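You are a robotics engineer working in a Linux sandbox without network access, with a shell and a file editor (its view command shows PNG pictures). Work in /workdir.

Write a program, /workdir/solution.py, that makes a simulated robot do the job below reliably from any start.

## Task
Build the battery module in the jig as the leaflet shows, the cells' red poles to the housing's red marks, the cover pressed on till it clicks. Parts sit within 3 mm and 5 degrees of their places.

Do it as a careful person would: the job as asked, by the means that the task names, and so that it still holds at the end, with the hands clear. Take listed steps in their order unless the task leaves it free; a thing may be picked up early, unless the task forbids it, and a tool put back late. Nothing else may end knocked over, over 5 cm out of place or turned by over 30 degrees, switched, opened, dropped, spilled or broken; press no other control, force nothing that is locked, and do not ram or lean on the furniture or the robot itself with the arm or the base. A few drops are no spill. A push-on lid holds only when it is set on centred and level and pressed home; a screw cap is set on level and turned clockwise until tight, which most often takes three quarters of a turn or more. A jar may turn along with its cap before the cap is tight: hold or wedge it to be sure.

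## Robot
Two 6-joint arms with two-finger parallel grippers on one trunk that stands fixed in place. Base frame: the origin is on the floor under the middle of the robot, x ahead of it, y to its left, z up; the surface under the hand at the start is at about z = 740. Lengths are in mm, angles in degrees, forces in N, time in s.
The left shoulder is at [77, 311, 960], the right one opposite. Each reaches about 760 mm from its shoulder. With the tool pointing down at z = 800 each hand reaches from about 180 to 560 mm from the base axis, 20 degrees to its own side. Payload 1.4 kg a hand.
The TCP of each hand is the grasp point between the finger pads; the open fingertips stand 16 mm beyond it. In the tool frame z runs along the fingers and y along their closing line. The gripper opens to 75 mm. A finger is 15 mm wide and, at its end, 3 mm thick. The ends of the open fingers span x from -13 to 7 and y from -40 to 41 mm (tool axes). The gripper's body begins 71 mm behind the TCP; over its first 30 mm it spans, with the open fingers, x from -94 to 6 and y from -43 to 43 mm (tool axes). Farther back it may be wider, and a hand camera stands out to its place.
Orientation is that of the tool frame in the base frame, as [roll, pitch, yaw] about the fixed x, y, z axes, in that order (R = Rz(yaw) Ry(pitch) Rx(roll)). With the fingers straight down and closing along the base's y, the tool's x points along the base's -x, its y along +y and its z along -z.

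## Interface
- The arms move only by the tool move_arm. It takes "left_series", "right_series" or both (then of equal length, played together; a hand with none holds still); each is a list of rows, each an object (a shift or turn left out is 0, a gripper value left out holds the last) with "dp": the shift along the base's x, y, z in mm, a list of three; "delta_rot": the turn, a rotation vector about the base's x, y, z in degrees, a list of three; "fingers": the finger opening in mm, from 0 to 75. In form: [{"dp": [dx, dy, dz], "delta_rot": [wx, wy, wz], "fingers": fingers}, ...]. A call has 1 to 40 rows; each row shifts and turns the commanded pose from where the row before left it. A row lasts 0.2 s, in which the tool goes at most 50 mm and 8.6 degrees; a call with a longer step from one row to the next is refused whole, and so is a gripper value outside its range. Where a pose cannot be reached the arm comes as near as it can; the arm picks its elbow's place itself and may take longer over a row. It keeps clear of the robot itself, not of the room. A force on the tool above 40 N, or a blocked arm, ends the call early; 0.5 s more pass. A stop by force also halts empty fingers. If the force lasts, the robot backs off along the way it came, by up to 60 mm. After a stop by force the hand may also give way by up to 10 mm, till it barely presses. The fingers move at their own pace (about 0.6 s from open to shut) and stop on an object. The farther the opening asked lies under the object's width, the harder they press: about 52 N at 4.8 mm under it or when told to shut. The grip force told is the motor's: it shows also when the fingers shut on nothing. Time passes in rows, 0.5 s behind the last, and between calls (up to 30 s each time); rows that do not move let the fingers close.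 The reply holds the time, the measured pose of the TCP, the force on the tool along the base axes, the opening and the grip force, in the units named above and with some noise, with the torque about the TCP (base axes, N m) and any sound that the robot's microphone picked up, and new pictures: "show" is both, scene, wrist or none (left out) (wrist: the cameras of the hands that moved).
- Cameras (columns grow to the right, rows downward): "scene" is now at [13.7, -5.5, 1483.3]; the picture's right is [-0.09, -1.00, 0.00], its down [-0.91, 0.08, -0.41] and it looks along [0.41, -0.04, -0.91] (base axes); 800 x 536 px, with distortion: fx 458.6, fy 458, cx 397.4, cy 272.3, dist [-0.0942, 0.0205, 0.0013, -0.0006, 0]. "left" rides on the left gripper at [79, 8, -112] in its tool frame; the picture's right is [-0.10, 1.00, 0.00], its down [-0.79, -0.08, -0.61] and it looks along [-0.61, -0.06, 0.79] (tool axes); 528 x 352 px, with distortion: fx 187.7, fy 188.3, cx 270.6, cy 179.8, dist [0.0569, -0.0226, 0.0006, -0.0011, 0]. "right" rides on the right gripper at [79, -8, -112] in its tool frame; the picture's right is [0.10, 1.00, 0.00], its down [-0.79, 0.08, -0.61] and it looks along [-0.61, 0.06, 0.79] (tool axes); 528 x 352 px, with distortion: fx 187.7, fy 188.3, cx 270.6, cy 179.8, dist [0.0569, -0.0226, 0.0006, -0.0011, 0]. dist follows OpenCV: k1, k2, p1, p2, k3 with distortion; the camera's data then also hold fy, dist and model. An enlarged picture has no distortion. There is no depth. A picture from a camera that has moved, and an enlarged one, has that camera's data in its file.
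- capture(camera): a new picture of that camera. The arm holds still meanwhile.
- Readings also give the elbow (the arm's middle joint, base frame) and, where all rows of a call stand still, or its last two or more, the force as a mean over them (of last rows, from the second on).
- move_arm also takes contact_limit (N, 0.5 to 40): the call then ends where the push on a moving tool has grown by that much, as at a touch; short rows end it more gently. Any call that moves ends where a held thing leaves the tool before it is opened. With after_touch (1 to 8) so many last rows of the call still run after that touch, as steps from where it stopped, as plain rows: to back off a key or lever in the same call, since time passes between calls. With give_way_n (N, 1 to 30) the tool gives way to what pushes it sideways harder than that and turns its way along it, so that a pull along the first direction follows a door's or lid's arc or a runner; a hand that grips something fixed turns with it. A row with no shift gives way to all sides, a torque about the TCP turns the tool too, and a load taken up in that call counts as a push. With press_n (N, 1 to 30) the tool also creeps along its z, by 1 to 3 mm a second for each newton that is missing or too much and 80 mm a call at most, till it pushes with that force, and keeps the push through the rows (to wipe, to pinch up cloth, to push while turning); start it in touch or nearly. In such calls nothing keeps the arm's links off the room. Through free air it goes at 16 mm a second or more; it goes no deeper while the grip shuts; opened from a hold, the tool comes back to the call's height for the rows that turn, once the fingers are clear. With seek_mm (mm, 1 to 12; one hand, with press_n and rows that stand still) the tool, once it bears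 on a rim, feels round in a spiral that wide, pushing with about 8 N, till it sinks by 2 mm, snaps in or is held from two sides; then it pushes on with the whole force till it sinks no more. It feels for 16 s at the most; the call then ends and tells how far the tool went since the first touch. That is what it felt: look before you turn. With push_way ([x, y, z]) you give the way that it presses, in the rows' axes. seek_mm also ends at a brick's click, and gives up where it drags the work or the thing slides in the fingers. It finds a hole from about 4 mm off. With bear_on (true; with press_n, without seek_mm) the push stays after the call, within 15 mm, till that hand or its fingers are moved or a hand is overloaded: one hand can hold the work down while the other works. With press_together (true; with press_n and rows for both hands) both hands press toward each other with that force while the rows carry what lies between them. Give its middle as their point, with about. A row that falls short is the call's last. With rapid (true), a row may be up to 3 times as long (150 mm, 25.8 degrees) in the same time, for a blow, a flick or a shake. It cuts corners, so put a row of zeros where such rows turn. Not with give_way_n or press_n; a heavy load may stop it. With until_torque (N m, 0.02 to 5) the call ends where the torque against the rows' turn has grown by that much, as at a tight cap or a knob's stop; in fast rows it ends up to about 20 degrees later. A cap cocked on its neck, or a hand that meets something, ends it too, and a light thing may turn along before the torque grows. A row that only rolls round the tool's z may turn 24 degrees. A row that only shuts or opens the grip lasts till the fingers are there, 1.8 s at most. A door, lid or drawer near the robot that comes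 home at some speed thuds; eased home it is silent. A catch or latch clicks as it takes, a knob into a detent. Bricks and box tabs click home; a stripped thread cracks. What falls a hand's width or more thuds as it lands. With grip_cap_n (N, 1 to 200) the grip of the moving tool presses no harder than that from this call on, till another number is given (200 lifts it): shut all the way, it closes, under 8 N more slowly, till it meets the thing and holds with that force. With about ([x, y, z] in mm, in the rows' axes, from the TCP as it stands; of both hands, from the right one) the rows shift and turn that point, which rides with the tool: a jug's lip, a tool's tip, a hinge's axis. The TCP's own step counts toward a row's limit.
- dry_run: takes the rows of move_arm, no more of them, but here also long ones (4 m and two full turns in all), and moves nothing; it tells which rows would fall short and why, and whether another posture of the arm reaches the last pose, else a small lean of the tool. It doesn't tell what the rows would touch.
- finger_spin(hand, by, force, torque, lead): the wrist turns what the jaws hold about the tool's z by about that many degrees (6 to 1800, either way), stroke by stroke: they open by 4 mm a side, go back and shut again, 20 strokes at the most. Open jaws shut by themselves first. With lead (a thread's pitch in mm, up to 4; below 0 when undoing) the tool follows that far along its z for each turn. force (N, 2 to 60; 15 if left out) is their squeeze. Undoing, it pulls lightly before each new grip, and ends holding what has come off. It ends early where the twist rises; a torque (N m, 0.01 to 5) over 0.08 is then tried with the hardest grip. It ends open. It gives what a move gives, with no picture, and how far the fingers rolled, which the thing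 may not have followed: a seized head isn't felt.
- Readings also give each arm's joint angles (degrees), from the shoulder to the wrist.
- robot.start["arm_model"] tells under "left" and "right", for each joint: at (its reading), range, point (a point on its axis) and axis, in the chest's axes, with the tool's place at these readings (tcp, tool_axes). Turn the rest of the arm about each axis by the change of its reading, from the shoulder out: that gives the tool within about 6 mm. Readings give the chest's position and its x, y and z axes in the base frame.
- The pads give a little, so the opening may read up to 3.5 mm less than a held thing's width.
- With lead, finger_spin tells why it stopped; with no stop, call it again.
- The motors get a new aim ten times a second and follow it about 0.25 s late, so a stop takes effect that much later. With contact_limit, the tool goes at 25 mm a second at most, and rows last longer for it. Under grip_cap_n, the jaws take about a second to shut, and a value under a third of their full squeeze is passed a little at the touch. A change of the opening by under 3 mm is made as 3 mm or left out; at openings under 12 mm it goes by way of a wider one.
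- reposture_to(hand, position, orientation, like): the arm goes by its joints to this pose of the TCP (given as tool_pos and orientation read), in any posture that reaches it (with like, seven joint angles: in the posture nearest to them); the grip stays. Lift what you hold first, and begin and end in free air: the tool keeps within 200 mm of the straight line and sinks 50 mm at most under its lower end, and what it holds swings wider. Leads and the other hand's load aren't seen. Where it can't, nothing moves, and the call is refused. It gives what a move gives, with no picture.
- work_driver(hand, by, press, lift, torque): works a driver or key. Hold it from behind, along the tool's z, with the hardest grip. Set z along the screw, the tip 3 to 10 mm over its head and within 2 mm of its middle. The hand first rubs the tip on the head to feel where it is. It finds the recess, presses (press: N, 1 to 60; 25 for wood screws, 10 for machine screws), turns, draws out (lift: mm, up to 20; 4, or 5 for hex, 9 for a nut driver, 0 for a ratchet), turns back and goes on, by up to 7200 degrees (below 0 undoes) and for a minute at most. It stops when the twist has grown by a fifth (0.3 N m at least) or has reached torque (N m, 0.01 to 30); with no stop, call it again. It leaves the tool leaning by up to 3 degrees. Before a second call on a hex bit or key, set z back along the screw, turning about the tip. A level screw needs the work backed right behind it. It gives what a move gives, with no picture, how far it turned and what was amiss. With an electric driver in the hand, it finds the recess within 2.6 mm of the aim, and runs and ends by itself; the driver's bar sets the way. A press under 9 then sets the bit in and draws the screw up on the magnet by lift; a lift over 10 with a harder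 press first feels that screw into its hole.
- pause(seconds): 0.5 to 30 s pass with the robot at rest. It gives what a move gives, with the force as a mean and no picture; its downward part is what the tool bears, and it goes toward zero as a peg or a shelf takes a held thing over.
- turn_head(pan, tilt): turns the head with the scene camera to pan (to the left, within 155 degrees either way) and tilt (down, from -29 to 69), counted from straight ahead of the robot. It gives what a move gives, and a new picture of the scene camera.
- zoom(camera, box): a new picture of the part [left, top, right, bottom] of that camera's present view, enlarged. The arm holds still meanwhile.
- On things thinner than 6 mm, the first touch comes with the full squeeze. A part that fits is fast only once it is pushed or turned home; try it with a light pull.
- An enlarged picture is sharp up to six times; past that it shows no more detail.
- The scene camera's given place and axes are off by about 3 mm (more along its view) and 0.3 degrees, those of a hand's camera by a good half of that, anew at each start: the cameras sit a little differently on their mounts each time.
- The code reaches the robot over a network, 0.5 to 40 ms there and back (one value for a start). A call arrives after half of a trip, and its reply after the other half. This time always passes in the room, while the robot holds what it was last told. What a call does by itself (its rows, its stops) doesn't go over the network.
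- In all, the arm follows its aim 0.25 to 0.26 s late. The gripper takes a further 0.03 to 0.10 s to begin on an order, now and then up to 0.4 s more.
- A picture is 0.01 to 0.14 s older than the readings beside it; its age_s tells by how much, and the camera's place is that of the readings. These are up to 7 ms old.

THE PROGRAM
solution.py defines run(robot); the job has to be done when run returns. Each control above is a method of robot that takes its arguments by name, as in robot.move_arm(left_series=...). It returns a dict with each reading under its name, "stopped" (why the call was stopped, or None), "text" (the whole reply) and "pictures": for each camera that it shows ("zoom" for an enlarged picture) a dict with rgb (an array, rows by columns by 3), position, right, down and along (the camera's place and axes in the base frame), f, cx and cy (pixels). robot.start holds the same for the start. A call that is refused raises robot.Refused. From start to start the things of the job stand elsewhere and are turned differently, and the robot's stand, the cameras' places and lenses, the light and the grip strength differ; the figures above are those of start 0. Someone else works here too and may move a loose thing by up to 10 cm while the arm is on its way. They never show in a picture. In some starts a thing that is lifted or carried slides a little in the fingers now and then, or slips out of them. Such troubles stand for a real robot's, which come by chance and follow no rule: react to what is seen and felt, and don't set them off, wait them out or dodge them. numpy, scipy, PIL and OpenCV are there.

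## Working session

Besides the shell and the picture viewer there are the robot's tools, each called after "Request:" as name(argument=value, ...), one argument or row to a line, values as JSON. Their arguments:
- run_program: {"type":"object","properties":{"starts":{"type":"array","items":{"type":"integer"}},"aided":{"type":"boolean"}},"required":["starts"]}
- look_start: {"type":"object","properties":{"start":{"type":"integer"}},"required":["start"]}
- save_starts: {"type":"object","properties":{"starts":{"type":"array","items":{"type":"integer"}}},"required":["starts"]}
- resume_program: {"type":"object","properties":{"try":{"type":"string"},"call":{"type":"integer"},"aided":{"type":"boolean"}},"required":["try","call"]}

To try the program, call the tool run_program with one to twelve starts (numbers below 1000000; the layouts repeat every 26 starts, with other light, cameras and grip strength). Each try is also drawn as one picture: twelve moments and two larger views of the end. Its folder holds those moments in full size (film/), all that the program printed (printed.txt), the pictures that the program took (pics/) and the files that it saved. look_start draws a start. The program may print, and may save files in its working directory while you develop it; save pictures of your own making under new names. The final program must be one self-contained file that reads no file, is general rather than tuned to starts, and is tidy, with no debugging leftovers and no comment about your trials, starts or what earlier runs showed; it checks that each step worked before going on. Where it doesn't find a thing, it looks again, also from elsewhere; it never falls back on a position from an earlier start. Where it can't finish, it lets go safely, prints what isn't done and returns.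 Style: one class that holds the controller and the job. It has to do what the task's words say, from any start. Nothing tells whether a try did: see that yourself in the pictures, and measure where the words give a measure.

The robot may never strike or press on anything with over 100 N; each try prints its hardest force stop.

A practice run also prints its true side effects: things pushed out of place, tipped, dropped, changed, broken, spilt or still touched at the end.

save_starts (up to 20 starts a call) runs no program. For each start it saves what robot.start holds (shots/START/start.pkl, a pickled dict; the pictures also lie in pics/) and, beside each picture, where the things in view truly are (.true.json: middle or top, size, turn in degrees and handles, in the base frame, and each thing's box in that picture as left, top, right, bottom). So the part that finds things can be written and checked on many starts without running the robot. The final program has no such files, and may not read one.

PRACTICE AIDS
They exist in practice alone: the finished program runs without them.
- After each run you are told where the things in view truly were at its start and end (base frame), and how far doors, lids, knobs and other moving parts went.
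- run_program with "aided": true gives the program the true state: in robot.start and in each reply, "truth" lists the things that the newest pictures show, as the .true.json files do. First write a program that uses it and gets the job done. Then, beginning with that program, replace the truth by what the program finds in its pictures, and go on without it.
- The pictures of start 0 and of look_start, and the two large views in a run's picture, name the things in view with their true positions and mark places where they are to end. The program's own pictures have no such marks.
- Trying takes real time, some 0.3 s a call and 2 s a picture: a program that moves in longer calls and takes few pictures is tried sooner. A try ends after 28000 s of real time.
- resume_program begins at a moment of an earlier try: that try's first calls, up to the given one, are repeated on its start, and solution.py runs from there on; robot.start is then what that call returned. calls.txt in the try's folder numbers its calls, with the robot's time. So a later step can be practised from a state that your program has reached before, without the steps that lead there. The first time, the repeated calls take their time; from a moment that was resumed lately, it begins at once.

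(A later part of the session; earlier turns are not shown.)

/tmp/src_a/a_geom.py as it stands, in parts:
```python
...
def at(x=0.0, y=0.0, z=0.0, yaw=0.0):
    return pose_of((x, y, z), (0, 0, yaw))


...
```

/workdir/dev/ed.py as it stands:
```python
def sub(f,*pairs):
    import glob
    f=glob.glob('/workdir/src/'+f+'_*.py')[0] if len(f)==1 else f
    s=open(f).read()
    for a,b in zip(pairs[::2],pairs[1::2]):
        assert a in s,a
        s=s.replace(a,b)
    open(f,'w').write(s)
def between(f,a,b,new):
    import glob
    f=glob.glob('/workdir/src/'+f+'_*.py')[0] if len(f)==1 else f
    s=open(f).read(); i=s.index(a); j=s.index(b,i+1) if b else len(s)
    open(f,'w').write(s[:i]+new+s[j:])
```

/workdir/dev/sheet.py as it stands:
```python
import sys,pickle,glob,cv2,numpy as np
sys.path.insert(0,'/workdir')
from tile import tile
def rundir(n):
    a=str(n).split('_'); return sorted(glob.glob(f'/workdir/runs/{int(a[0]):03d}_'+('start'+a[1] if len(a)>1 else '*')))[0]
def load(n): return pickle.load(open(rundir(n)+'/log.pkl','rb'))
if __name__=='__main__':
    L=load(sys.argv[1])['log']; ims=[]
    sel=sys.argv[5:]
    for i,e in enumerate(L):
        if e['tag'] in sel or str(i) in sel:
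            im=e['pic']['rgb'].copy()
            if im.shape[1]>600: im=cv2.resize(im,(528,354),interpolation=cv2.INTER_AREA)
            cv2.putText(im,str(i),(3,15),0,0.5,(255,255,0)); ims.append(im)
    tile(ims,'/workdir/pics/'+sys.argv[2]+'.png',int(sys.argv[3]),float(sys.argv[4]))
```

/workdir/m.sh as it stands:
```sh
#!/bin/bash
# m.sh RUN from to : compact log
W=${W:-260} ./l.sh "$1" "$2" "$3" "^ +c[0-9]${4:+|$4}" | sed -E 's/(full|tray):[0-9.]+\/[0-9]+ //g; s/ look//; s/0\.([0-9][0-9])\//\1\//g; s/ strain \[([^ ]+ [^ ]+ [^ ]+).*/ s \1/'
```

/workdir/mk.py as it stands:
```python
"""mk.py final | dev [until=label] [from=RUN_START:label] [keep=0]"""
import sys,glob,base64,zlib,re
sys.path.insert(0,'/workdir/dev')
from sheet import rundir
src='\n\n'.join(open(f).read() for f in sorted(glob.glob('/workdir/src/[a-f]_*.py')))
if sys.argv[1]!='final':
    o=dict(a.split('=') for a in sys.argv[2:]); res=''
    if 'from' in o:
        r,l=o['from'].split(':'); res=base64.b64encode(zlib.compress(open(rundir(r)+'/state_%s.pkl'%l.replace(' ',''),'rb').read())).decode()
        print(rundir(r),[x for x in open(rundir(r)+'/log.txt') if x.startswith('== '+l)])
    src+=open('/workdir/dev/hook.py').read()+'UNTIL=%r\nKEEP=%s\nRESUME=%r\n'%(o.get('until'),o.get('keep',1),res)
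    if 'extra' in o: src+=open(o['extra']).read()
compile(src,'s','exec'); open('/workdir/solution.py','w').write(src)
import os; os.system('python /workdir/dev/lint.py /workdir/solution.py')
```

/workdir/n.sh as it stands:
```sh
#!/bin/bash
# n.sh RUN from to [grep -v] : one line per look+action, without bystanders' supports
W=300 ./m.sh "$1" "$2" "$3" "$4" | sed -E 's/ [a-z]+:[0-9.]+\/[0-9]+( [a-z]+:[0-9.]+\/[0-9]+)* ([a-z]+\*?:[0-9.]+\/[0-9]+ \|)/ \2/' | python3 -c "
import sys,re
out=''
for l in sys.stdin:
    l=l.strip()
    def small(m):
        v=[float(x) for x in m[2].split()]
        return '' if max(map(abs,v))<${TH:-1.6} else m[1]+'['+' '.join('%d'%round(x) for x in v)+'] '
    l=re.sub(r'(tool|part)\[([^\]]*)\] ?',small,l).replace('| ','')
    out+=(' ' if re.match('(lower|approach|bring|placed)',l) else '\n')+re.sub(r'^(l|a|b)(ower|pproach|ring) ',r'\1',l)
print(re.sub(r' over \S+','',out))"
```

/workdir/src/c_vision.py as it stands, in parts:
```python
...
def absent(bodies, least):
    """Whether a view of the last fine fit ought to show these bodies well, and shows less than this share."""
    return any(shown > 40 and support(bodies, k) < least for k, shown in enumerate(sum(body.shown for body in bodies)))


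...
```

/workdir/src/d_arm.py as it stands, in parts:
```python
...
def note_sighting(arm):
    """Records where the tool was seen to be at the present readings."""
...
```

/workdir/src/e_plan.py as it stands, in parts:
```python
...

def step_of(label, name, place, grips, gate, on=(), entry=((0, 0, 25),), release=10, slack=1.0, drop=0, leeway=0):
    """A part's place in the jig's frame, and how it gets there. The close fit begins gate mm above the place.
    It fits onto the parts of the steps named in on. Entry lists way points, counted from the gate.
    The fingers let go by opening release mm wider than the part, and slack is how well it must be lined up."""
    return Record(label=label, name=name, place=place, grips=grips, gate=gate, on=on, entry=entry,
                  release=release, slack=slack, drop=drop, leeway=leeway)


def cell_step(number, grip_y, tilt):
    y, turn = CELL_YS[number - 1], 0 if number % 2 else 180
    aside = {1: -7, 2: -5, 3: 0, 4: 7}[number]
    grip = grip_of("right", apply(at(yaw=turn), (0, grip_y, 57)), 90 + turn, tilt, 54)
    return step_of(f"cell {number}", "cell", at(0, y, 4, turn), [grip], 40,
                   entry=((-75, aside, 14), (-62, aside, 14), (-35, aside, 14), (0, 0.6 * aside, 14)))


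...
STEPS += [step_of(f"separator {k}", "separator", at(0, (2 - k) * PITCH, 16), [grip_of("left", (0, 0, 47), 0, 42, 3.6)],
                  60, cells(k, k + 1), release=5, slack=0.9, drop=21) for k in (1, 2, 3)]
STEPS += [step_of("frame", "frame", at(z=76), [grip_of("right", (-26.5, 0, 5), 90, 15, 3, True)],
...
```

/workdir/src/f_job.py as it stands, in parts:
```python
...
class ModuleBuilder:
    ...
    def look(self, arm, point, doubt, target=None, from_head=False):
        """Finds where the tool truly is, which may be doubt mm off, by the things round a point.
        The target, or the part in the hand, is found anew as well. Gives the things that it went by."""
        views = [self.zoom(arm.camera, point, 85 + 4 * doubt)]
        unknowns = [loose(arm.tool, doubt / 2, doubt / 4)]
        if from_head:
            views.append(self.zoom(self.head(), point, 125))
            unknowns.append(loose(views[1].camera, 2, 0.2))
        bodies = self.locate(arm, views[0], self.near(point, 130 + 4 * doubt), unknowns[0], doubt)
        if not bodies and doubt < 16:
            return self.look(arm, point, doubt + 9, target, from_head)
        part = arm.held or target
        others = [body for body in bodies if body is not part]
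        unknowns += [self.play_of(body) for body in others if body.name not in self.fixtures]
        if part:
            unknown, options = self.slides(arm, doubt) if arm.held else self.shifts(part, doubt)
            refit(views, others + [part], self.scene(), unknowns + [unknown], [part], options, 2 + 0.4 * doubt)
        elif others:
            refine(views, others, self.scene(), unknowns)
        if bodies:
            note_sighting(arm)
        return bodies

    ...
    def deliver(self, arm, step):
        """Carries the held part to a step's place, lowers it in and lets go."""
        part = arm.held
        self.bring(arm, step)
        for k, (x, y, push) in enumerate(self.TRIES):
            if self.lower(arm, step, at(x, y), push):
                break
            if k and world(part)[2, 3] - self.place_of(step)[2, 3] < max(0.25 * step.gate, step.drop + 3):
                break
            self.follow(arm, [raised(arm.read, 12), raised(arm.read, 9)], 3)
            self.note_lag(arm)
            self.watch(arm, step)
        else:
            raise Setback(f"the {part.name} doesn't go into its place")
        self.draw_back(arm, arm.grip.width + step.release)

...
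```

```bash
cd /workdir && sed -n 1,330p src/c_vision.py
```

```text
# ------------------------------------------------------------------ fitting models to pictures

AMBIENT, LIGHT = 0.62, np.array([-0.18, 0.0, 0.36])


def vivid(rgb):
    """Colours with their hue stressed over their brightness, which shade changes."""
    return 2 * rgb - rgb.mean(-1, keepdims=True)


def view_of(picture, camera, distance):
    """An enlarged (undistorted) picture of things at some distance, with the body that stands for its camera."""
    rgb = cv2.GaussianBlur(picture["rgb"].astype(np.float32), (0, 0), 0.8)
    mat = widened(~widened(~colour_mask(rgb, "green"), 3), 25) | (camera.name == "scene")
    return Record(rgb=rgb, vivid=vivid(rgb), mat=mat, camera=camera, f=picture["f"], scale=picture["f"] / distance,
                  centre=np.array([picture["cx"], picture["cy"]]) - 0.5, size=np.array(rgb.shape[1::-1]), slopes={})


def camera_pose(picture):
    pose = np.eye(4)
    axes = np.array([picture["right"], picture["down"], picture["along"]], float).T
    pose[:3, :3] = Rotation.from_matrix(axes).as_matrix()
    pose[:3, 3] = picture["position"]
    return pose


def to_camera(view, body):
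    return inverse(world(view.camera)) @ world(body)


def project(view, points):
    return view.f * points[..., :2] / np.maximum(points[..., 2:], 1.0) + view.centre


def rays_through(view, pixels):
    return np.c_[(pixels - view.centre) / view.f, np.ones(len(pixels))]


def hit_solid(part, origin, rays):
    """Where rays enter a solid (inf where they miss it), and the surface's normal there."""
    slope = rays @ part.planes[:, :3].T + 1e-12
    crossing = -(part.planes[:, :3] @ origin + part.planes[:, 3]) / slope
    entries = np.where(slope < 0, crossing, -np.inf)
    enter, leave = entries.max(1), np.where(slope > 0, crossing, np.inf).min(1)
    normal = part.planes[entries.argmax(1), :3]
    for x, y, radius in part.holes:
        start, flat = origin[:2] - (x, y), rays[:, :2]
        a, b = (flat ** 2).sum(1) + 1e-12, flat @ start
        root = np.sqrt(np.maximum(b * b - a * (start @ start - radius ** 2), 0))
        inside = np.abs(enter * a + b) < root
        enter = np.where(inside, (root - b) / a, enter)
        normal[inside] = -UP
    return np.where((enter < leave) & (enter > 0), enter, np.inf), normal


def render(view, scene, pixels):
    """The depth and the colour that the models give at these pixels; nan where it isn't known."""
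    rays = rays_through(view, pixels)
    camera = world(view.camera)
    depth = np.full(len(rays), np.inf)
    on_mat = (unit(rays) @ camera[2, :3] < -0.2) & view.mat.T[tuple(np.clip(pixels, 0, view.size - 1).astype(int).T)]
    colour = np.where(on_mat[:, None], MAT, np.nan)
    u, v = pixels.T.copy()
    for body in scene:
        pose = to_camera(view, body)
        corners = project(view, apply(pose, body.model.points))
        low = np.minimum.reduceat(corners, body.model.first)
        high = np.maximum.reduceat(corners, body.model.first)
        origin, light = inverse(pose)[:3, 3], LIGHT @ world(body)[:3, :3]
        for k in np.flatnonzero((high > 0).all(1) & (low < view.size).all(1)):
            near = np.flatnonzero((u > low[k, 0]) & (u < high[k, 0]) & (v > low[k, 1]) & (v < high[k, 1]))
            if len(near):
                part = body.model.solids[k]
                distance, normal = hit_solid(part, origin, rays[near] @ pose[:3, :3])
                front = distance < depth[near]
                depth[near[front]] = distance[front]
                colour[near[front]] = np.outer(np.maximum(AMBIENT + normal[front] @ light, 0.5), part.colour)
    return depth, colour


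def edge_points(view, body, spacing):
    """Points spaced along a body's outlines and sharp creases: places, directions, edges, and which are outlines."""
    model, pose = body.model, to_camera(view, body)
    ends = model.points[model.edges]
    facing = np.einsum("nij,nj->ni", model.sides, inverse(pose)[:3, 3] - ends[:, 0]) > 0
    sharp = (model.sides[:, 0] * model.sides[:, 1]).sum(1) < 0.35
    pixels = project(view, apply(pose, ends))
    shown = (pixels.max(1) > 0).all(1) & (pixels.min(1) < view.size).all(1)
    chosen = np.flatnonzero(shown & ((facing.sum(1) == 1) | (facing.all(1) & sharp)))
    length = np.minimum(np.linalg.norm(pixels[chosen, 1] - pixels[chosen, 0], axis=1), 1500)
    reach = np.r_[0, np.cumsum(np.minimum(length, np.sqrt(60 * length)))]
    marks = np.arange(spacing / 2, reach[-1], spacing)
    index = np.searchsorted(reach, marks) - 1
    share = 0.06 + 0.88 * (marks - reach[index]) / (reach[index + 1] - reach[index])
    edge = chosen[index]
    along = ends[edge, 1] - ends[edge, 0]
    return ends[edge, 0] + share[:, None] * along, unit(along), edge, ~facing[edge].all(1)


def sample_edges(view, bodies, scene, spacing=5.0):
    """The edge points of these bodies that ought to show, each with the colour step expected across it."""
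    found = [edge_points(view, body, spacing) for body in bodies]
    local, along, edge, outline = (np.concatenate(column) for column in zip(*found))
    owner = np.repeat(np.arange(len(bodies)), [len(f[0]) for f in found])
    points = place_samples(view, bodies, owner, local)
    pixel = project(view, points)
    tangent = unit(project(view, place_samples(view, bodies, owner, local + 0.1 * along)) - pixel)
    normal = tangent[:, ::-1] * (1, -1)
    keep = np.flatnonzero((pixel > 4).all(1) & (pixel < view.size - 5).all(1) & (points[:, 2] > 20))
    probes = pixel[keep, None] + np.array([-2.0, -0.2, 0.2, 2.0])[:, None] * normal[keep, None]
    depth, colour = render(view, scene, probes.reshape(-1, 2))
    depth, colour = depth.reshape(-1, 4), vivid(colour).reshape(-1, 4, 3)
    own, wide = colour[:, 2] - colour[:, 1], colour[:, 3] - colour[:, 0]
    contrast = np.linalg.norm(wide, axis=1)
    good = ((depth[:, 1:3].max(1) > points[keep, 2] - 0.4) & (contrast > 14)
            & (np.linalg.norm(own - wide, axis=1) < 0.55 * contrast))
    keep = keep[good]
    _, group, count = np.unique(owner[keep] * 100000 + edge[keep], return_inverse=True, return_counts=True)
    noise = np.hypot(0.35, 0.1 * view.f / points[keep, 2])
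    clear = np.flatnonzero(outline[keep] & (contrast[good] > 45))
    clear = clear[np.unique(pixel[keep[clear]] // 4, axis=0, return_index=True)[1]]
    return Record(view=view, bodies=bodies, owner=owner[keep], local=local[keep], edge=edge[keep], pixel=pixel[keep],
                  normal=normal[keep], step=wide[good], noise=noise, clear=clear,
                  weight=np.minimum(1, 4 / count[group]) * np.minimum(1, contrast[good] / 60))


def place_samples(view, bodies, owner, local):
    poses = np.array([to_camera(view, body) for body in bodies])[owner]
    return np.einsum("nij,nj->ni", poses[:, :3, :3], local) + poses[:, :3, 3]


def match_edges(samples, reach):
    """Looks across each edge point for the three likeliest colour steps; sets their offsets in pixels."""
    samples.offsets = np.full((len(samples.pixel), 3), np.inf)
    if not len(samples.pixel):
        return
    steps = np.arange(-int(reach) - 2, int(reach) + 3)
    line = samples.pixel[:, None] + steps[:, None] * samples.normal[:, None]
    aside = samples.normal[:, None, ::-1] * (1, -1)
    profile = np.mean([cv2.remap(samples.view.vivid, (line + k * aside).astype(np.float32), None, cv2.INTER_LINEAR,
                                 borderMode=cv2.BORDER_REPLICATE) for k in (-1.2, 0, 1.2)], axis=0)
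    slope = (profile[:, 2:] - profile[:, :-2]) / 2
    rise = np.einsum("nkc,nc->nk", slope, unit(samples.step))
    before, here, after = rise[:, :-2], rise[:, 1:-1], rise[:, 2:]
    least = np.maximum(1.5, 0.04 * np.linalg.norm(samples.step, axis=1))[:, None]
    peak = (here > before) & (here >= after) & (here > least) & (here > 0.7 * np.linalg.norm(slope[:, 1:-1], axis=2))
    strength = np.where(peak, here, 0)
    peak &= strength > 0.45 * strength.max(1, keepdims=True)
    offset = steps[2:-2] + 0.5 * (after - before) / np.maximum(2 * here - before - after, 1e-6)
    samples.offsets = np.take_along_axis(np.where(peak, offset, np.inf), np.argsort(-strength, axis=1)[:, :3], 1)


def colour_slopes(view, scale, margin):
    """The directions in which the colour changes, in the picture made smaller by scale, with a blank margin."""
    if (scale, margin) not in view.slopes:
        small = cv2.resize(view.vivid, None, fx=1 / scale, fy=1 / scale, interpolation=cv2.INTER_AREA)
        small = cv2.GaussianBlur(small, (0, 0), 0.7)
        slope = np.concatenate([np.gradient(small, axis=1), np.gradient(small, axis=0)], axis=2)
        slope /= np.sqrt((slope ** 2).sum(2, keepdims=True) + 64)
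        view.slopes[scale, margin] = np.pad(slope, ((margin, margin), (margin, margin), (0, 0)))
    return view.slopes[scale, margin]


def best_shift(samples, reach, turns=(0,)):
    """Slides and turns all edge points over the picture; gives the best score and where they then lie."""
    if len(samples.pixel) < 10:
        return 0.0, samples.pixel
    extent = np.ptp(samples.pixel, axis=0).max()
    scale = max(1, round(min(reach / 12, extent / 45)))
    span = int(reach / scale) + 1
    margin = span + 30
    slope = colour_slopes(samples.view, scale, margin)
    some = slice(None, None, len(samples.pixel) // 300 + 1)
    weight = np.minimum(1, np.linalg.norm(samples.step[some], axis=1) / 60)
    middle, best = samples.pixel.mean(0), (0.0, samples.pixel)
    for turn in turns:
        spin = at(yaw=turn)[:2, :2].T
        pixel = (samples.pixel - middle) @ spin + middle
        wanted = (samples.normal[some] @ spin)[:, :, None] * unit(samples.step[some])[:, None]
        corner = np.round((pixel[some] + 0.5) / scale - 0.5).astype(int) + margin - span
        corner = np.clip(corner, 0, np.array(slope.shape[1::-1]) - 2 * span - 1)
        score = np.zeros((2 * span + 1, 2 * span + 1), np.float32)
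        for (u, v), want, share in zip(corner, wanted.reshape(-1, 6).astype(np.float32), weight / weight.sum()):
            score += share * np.maximum(slope[v:v + 2 * span + 1, u:u + 2 * span + 1] @ want, 0) ** 3
        if score.max() > best[0]:
            v, u = np.unravel_index(score.argmax(), score.shape)
            best = (float(score.max()), pixel + (np.array([u, v]) - span) * scale)
    return best


def misfit(samples):
    """Each edge point in the camera's frame, and how far off the nearest matched step lies, in pixels."""
    points = place_samples(samples.view, samples.bodies, samples.owner, samples.local)
    gaps = samples.offsets - ((project(samples.view, points) - samples.pixel) * samples.normal).sum(1)[:, None]
    return points, np.clip(gaps[np.arange(len(gaps)), np.abs(gaps).argmin(1)], -1e4, 1e4)


def sensitivity(samples, points, bodies):
    """How the edge points move across their edges when each body is shifted or turned in its own frame."""
    view = samples.view
    pull = np.c_[samples.normal, -(samples.normal * points[:, :2]).sum(1) / points[:, 2]] * view.f / points[:, 2:]
    columns = []
    for body in bodies:
        sign = np.array([int(rides_on(b, body)) - int(rides_on(view.camera, body)) for b in samples.bodies])
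        pose = to_camera(view, body)
        way = pull @ pose[:3, :3] * sign[samples.owner, None]
        columns += [way, np.radians(np.cross(apply(inverse(pose), points), way))]
    return np.hstack(columns)


def loose(body, shift, turn, mean=None):
    """Marks a body's pose as unknown: it lies about this far from mean (1 value, or 3 along the parent's axes)."""
    spread = np.r_[np.broadcast_to(shift, 3), np.broadcast_to(turn, 3)]
    scaled = np.kron(np.eye(2), body.pose[:3, :3]) / spread[:, None]
    return Record(body=body, mean=body.pose.copy() if mean is None else mean, firmness=scaled.T @ scaled)


def adjust(sample_sets, unknowns, slacks):
    """Robust Gauss-Newton steps on the unknown poses; a slack is the misfit in pixels still taken in."""
    for slack in slacks:
        matrix, vector = np.zeros((6 * len(unknowns),) * 2), np.zeros(6 * len(unknowns))
        for k, unknown in enumerate(unknowns):
            own = slice(6 * k, 6 * k + 6)
            matrix[own, own] = unknown.firmness
            vector[own] = unknown.firmness @ twist_of(inverse(unknown.body.pose) @ unknown.mean)
        for samples in sample_sets:
            points, gap = misfit(samples)
            rows = sensitivity(samples, points, [u.body for u in unknowns])
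            noise = np.hypot(samples.noise, slack / 3)
            weight = samples.weight * np.maximum(0, 1 - (gap / (3.5 * noise)) ** 2) ** 2 / noise ** 2
            matrix += rows.T @ (rows * weight[:, None])
            vector += rows.T @ (gap * weight)
        covariance = np.linalg.inv(matrix)
        for k, (unknown, step) in enumerate(zip(unknowns, (covariance @ vector).reshape(-1, 6))):
            unknown.body.pose = unknown.body.pose @ pose_of(step[:3], step[3:])
            unknown.covariance = covariance[6 * k:6 * k + 6, 6 * k:6 * k + 6]


def snap(view, bodies, scene, unknowns, reach, turns=(0,)):
    """Coarse fit: moves the unknown poses so that the bodies lie where they match the picture best."""
    samples = sample_edges(view, bodies, scene)
    score, pixel = best_shift(samples, reach, turns)
    samples.offsets = ((pixel - samples.pixel) * samples.normal).sum(1)[:, None]
    samples.weight = samples.weight * (reach / 3) ** 2
    adjust([samples], unknowns, [3 * reach] * 3)
    return score


def refine(views, bodies, scene, unknowns, reaches=(12, 6, 3)):
    """Fine fit. Notes on each body, for each view, how many of its edge points ought to show and how many did."""
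    for reach in reaches:
        sample_sets = [sample_edges(view, bodies, scene) for view in views]
        for samples in sample_sets:
            match_edges(samples, reach)
        adjust(sample_sets, unknowns, reach * np.array([1.2, 0.8, 0.5, 0.35]))
    counts = []
    for samples in sample_sets:
        found = samples.clear[(np.abs(misfit(samples)[1]) < 4 * samples.noise)[samples.clear]]
        counts.append([np.bincount(samples.owner[chosen], minlength=len(bodies)) for chosen in (samples.clear, found)])
    for body, count in zip(bodies, np.transpose(counts)):
        body.shown, body.found = count
    return sample_sets


def support(bodies, view=slice(None)):
    """The share of the bodies' edge points that the last fine fit found; a handful of points count for little."""
    return sum(body.found[view].sum() for body in bodies) / (4 + sum(body.shown[view].sum() for body in bodies))


def absent(bodies, least):
    """Whether a view of the last fine fit ought to show these bodies well, and shows less than this share."""
    return any(shown > 40 and support(bodies, k) < least for k, shown in enumerate(sum(body.shown for body in bodies)))


def refit(views, bodies, scene, unknowns, judged, options, reach):
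    """A fine fit. Where the judged bodies then match poorly, the last unknown is searched for within reach mm
    of each of these other poses. A farther pose has to match clearly better."""
    start, sought = [unknown.body.pose for unknown in unknowns], unknowns[-1]

    def begin_at(poses, mean):
        for unknown, pose in zip(unknowns, poses):
            unknown.body.pose = pose
        sought.mean = mean

    def outcome(score):
        return score, [unknown.body.pose for unknown in unknowns], sought.mean

    refine(views, bodies, scene, unknowns, (12, 6, 4))
    outcomes, guesses = [outcome(support(judged))], []
    if outcomes[0][0] < 0.75 and sum(body.shown[0] for body in judged) > 20:
        for option in options:
            begin_at(start[:-1] + [option], option)
            guesses.append(outcome(snap(views[0], judged, scene, [sought], reach * views[0].scale, (-4, 0, 4))))
    for _, poses, mean in sorted(guesses, key=lambda guess: -guess[0])[:3]:
        begin_at(poses, mean)
        refine(views, bodies, scene, unknowns, (20, 12, 6, 4) if reach > 10 else (12, 6, 4))
        far = np.linalg.norm(difference(sought.body.pose, start[-1])) / reach
        chance = 5 / (1 + sum(body.shown.sum() for body in judged))
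        outcomes.append(outcome(support(judged) - chance - min(0.2, 0.04 + 0.06 * far)))
        if support(judged) > 0.75:
            break
    begin_at(*max(outcomes, key=lambda option: option[0])[1:])
    refine(views, bodies, scene, unknowns, (3,))


# ------------------------------------------------------------------ finding things on the bench

def colour_mask(rgb, name):
    """Where a picture has this kind of colour."""
    r, g, b = np.moveaxis(rgb, -1, 0)
    neutral = (r > 0.72 * g - 4) & (r < 1.35 * g + 4) & (b > 0.6 * g) & (b < 1.35 * g + 4)
    return {"blue": (b > 1.5 * r + 10) & (b > 1.15 * g),
            "green": (g > 1.3 * r + 10) & (g > 1.1 * b),
            "red": (r > 1.5 * g + 10) & (r > 1.5 * b),
            "yellow": (r > 0.75 * g) & (g > 0.7 * r) & (g > 1.8 * b + 20),
            "pale": neutral & (g > 110),
            "slate": neutral & (g > 50) & (g < 115),
            "black": neutral & (g < 55)}[name]


def widened(mask, width):
    return cv2.dilate(mask.astype(np.uint8), np.ones((int(width) | 1,) * 2, np.uint8)) > 0


def levelled(view):
    """A view's picture, scaled so that the mat has its usual brightness."""
    mat = view.rgb[colour_mask(view.rgb, "green"), 1]
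    return view.rgb * (130 / np.median(mat) if len(mat) else 1)
```

```bash
cd /workdir && ./n.sh 33_33 'cell 4' 'cell 2' 'has|examine' | cut -c1-130 | sed -n 17,48p | sed -E 's/T\[[^]]*\] //'; ./n.sh 33_33 'cell 3' 'separator 1' 'has|examine' | cut -c1-130 | sed -n 24,42p| sed -E 's/T\[[^]]*\] //'; ./n.sh 33_30 'cell 3' 'separator 1' | grep -B2 -A2 UNSEEN | cut -c1-150
```

```text
#49 d3 cell*:88/181 l[0.4 -1 -4.3 -0.3 -0.3 -0.1] s -0.1 0.3 -0
#50 d3 cell*:88/180 l[-0.3 -0.5 -2.8 -0.3 -0.3 -0.1] s 0 0.2 0.1
#51 d3 cell*:88/178 l[-0.3 -0.5 -2 -0.3 -0.3 -0.1] s -0.3 0 0.7
#52 d3 cell*:88/181 l[-0.6 -0.1 -0.7 -0.3 -0.3 -0.1] s 0 -0.2 1.7
#53 d3 cell*:88/180 l[-0.6 -0.2 -0.6 -0.3 -0.3 -0 ] s 0.1 -0.3 3.7
#54 d3 cell*:90/178 l[-0.6 -0.2 -0.6 -0.3 -0.1 -0 ] s 0.8 0.3 5.8
#55 choose [373.3 -54.5 740 -0 0 30.3] right merit 14.4 q [35.6 35.7 82 63.2 -10 95.4] 0.0s
#56 d14 cell:97/256 tool[6 3 -2 2 -4 -4] a[-3.4 -2.7 -59.7 -2.6 2.4 2.9] [0 0 0.]
#57 d4 cell:93/133 tool[1 -1 -2 0 0 -1] a[-4.6 -0.2 -32.4 -0.4 0.7 2.1] [2.6 0.6 -1.7]
#58 d4 cell:94/134 a[-3.9 -2.8 -35.2 -0.3 0.7 0.1] [2.1 2.1 -0.3]
#59 d4 cell:95/137 a[-0.2 -0.1 -34.1 0.4 -0.1 -0.3] [0.2 -1.4 -1.1]
#60 d4 cell:88/133 a[1.7 2.7 -7.9 0.6 -0.4 -0.5] [-1 -2.5 1.9]
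#61 d4 cell:86/132 tool[1 -2 0 0 0 0] a[1.4 2.7 -3.8 0.6 -0.4 -0.4] [-2.6 -2.4 1.4]
#62 d4 cell:86/133 a[-0.1 1.5 -3.1 0.6 -0.3 -0.4] [-2.1 -3 0.7]
#63 d4 cell:86/133 a[-0.5 1.1 -0.6 0.6 -0.4 -0.4] [-1.8 -2.6 1.1]
#64 d8 cell*:91/94 tool[0 1 -3 0 -1 0] T[5 -5 -0 0 1.]
#65 d12 cell*:81/143 tool[-1 2 -1 0 -1 -1] b[5.2 2.6 -1.3 0.1 0.8 1.1] [0 0 0.]
#66 d5 cell*:88/148 b[-7.5 -4.8 2.8 -0.8 2 0.4] [5.5 3.8 -2.2]
#67 d5 cell*:87/156 b[-1.4 -0.1 0.5 0 0.5 -0.4] [5.3 3.2 -1.3]
#68 d5 cell*:88/157 b[-1.4 -2.3 0.3 0 0.2 0.2] [0.5 1.4 -0.3]
#69 d5 cell*:88/159 b[2.1 0.5 2.1 0.3 -0.6 0.3] [-1 0.9 -2.5]
#70 d5 cell*:90/151 b[-0.4 -0.2 -0.9 -0.2 0.4 -0.1] [0.9 -0.5 1.5]
#71 d5 cell*:90/140 tool[-3 -1 0 0 1 0] b[8.7 2.3 -1 -1.4 2.9 0.4] [-3.5 -0.6 1.2] l[8.3 -1.9 -55 -1.4 2.9 0.4] s 0
#72 d3 cell*:85/150 l[0.2 -1.2 -51.5 -1.8 3.8 0.4] s 0.5 0.2 -0
#73 d3 cell*:83/149 l[-1 -1.2 -47.9 -1.9 3.7 -0.1] s 0.6 0.5 0.4
#74 d3 cell*:82/150 l[0.1 -1.3 -45 -1.9 3.4 0 ] s -0.2 0 -0
#75 d3 cell*:87/143 l[0.1 -1.3 -43.9 -1.9 3.4 -0.1] s -0.1 0.3 0.1
#76 d3 cell*:87/142 l[-0.2 -1.2 -41.7 -1.8 3.4 0.1] s -0.4 1.4 -0.5
#77 d3 cell*:84/143 l[-0.5 -1.2 -40.5 -1.8 3.4 0.1] s -0.3 1.5 -0.2
#78 d3 cell*:84/146 l[-0.7 -1.2 -39.3 -1.7 3.5 0 ] s -0 1.7 -0
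#79 d3 cell*:83/145 l[-4.2 -0.7 -38.9 -1 4 -0.2] s 4.2 2.4 1.2
#80 d3 cell*:84/146 l[-4.1 -0.7 -38.8 -0.9 4.1 -0.3] s 6.1 2.8 1.6
#174 d12 cell*:79/140 tool[0 -2 2 -1 0 0] b[5.7 3.7 -0.4 0.8 -1.4 0 ] [0 0 0.]
#175 d5 cell*:87/110 b[-3.1 -0.8 2.9 -0.2 0.2 -0.2] [2.6 0.8 -2.1]
#176 d5 cell*:86/97 b[-5.4 -3.7 -1.3 -0.7 1.5 0.1] [3.7 1.7 0.9]
#177 d5 cell*:88/107 b[-0.2 -0.6 0.6 0.1 0.2 -0.3] [2.1 1.9 0.3]
#178 d5 cell*:93/95 b[-0.4 0.3 -0.7 0 0.3 -0 ] [0.2 -0.8 0.7]
#179 d5 cell*:85/93 tool[-3 -1 0 0 0 0] b[7.6 3 1 -0.2 1.2 1 ] [-3.2 -1.4 -0.1] l[7.6 2.7 -53 -0.2 1.3 1 ] s 0 0 0
#180 d3 cell*:79/132 l[3.4 1.8 -47.8 -0.7 1.8 0.2] s -0.4 -0.2 -0.4
#181 d3 cell*:75/122 l[-0.5 -0.1 -47.1 -0.9 2.2 -0.1] s 0.4 0.2 0.7
#182 d3 cell*:80/129 l[1.6 0.9 -42.3 -0.8 1.8 -0 ] s -0.6 -0.2 -0.7
#183 d3 cell*:79/111 l[-0.2 0.1 -40.9 -1.1 2.2 0.4] s -0.4 0.1 -0.9
#184 d3 cell*:78/116 l[-0.8 -0.2 -39.7 -0.9 2 -0.1] s 0.2 0.4 0.6
#185 d3 cell*:81/114 l[-1.1 -0.3 -38.3 -0.8 2 -0 ] s 0.4 0.6 1.1
#186 d3 cell*:88/110 tool[3 1 4 0 -1 0] l[-3.7 -4 -39.5 -0.9 2.4 -0.2] s 0.5 3.1 0.6
#187 d3 cell*:87/110 tool[-3 -1 -3 0 1 0] l[-3.7 -4 -39.3 -1 2.7 -0.4] s 5.4 5.7 4.5
#188 d3 cell*:88/109 l[-3.7 -4 -39.3 -0.9 2.7 -0.3] s 5.7 5.5 5.1
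#189 d3 cell*:87/110 tool[2 0 0 0 0 0] l[-3.7 -3.8 -39.1 -0.7 2.8 -0.3] s 8.1 7.4 5.3
#190 d3 cell*:86/117 tool[-2 -1 -3 0 0 0] l[-1.6 -2.8 -42 -0.5 2.5 -0.3] s 0 0 0
#191 d3 cell*:83/120 tool[0 2 0 0 0 0] l[-0.8 -2.5 -41.3 -0.6 2.3 -0.4] s 0.8 -0 -0.1
#192 d3 cell*:82/131 l[-1.1 -1.1 -38.9 -0.9 2 -0.3] s 1.9 0.2 -1.3
#138 d4 cell:72/141 T[-5 3 1 -0 0.] a[-0.9 -0.1 -2 -0.1 0.1 -0.4] [1.3 0.1 1.5]
#139 d4 cell:72/140 T[-5 3 1 -0 0.] a[-0.9 -0 0.1 -0 0.2 -0.3] [1.3 0.3 0.9]
#140 d17 UNSEEN cell*:82/64 T[-4 4 3 0 0.]
#141 d8 UNSEEN cell*:82/64 T[-4 4 3 0 0.]
#142 d12 cell*:93/97 T[-1 3 1 1 1.] b[3.1 -3.9 -0.4 -1.1 -0.4 -0.7] [0 0 0.] l[3.1 -3.9 -25.4 -1.1 -0.4 -0.7] s 0 0 0
#143 d3 cell*:88/120 T[-1 3 2 -0 0.] l[-1.9 -0.8 -20.1 -0.3 0.4 -0.7] s 0.6 -0.1 -0.5
```

```bash
cd /workdir/dev && cat > e4.py <<'EOF'
from ed import *
between('e','def step_of','def cell_step','''def step_of(label, name, place, grips, gate, on=(), entry=((0, 0, 25),), release=10, slack=1.0,
            guided=None, drop=0, leeway=0):
    """A part's place in the jig's frame, and how it gets there. The close fit begins gate mm above the place.
    It fits onto the parts of the steps named in on. Entry lists way points, counted from the gate.
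    The fingers let go by opening release mm wider than the part, and slack is how well it must be lined up.
    A part that jams under the height guided is let go and pressed home; one with a drop slides that far by itself.
    Leeway is how far above its place the part may come to bear."""
    return Record(label=label, name=name, place=place, grips=grips, gate=gate, on=on, entry=entry, release=release,
                  slack=slack, guided=guided or max(gate / 4, 3), drop=drop, leeway=leeway)


''')
sub('e','''at(0, y, 4, turn), [grip], 40,
''','''at(0, y, 4, turn), [grip], 40, guided=27,
''','slack=0.9, drop=21)','slack=0.9, guided=24, drop=21)')
sub('f','< max(0.25 * step.gate, step.drop + 3):','< step.guided:',
'''        if bodies:
            note_sighting(arm)
''','''        if bodies and not (target and absent([target], 0.3)):
            note_sighting(arm)
''')
EOF
python e4.py; cd ..; python mk.py dev; rm -rf runs/03[0-3]*/pics; for d in runs/0[01]* runs/02[0-7]*; do rm -rf $d/v; done; du -sh runs
```

```text
6.3G	runs
```

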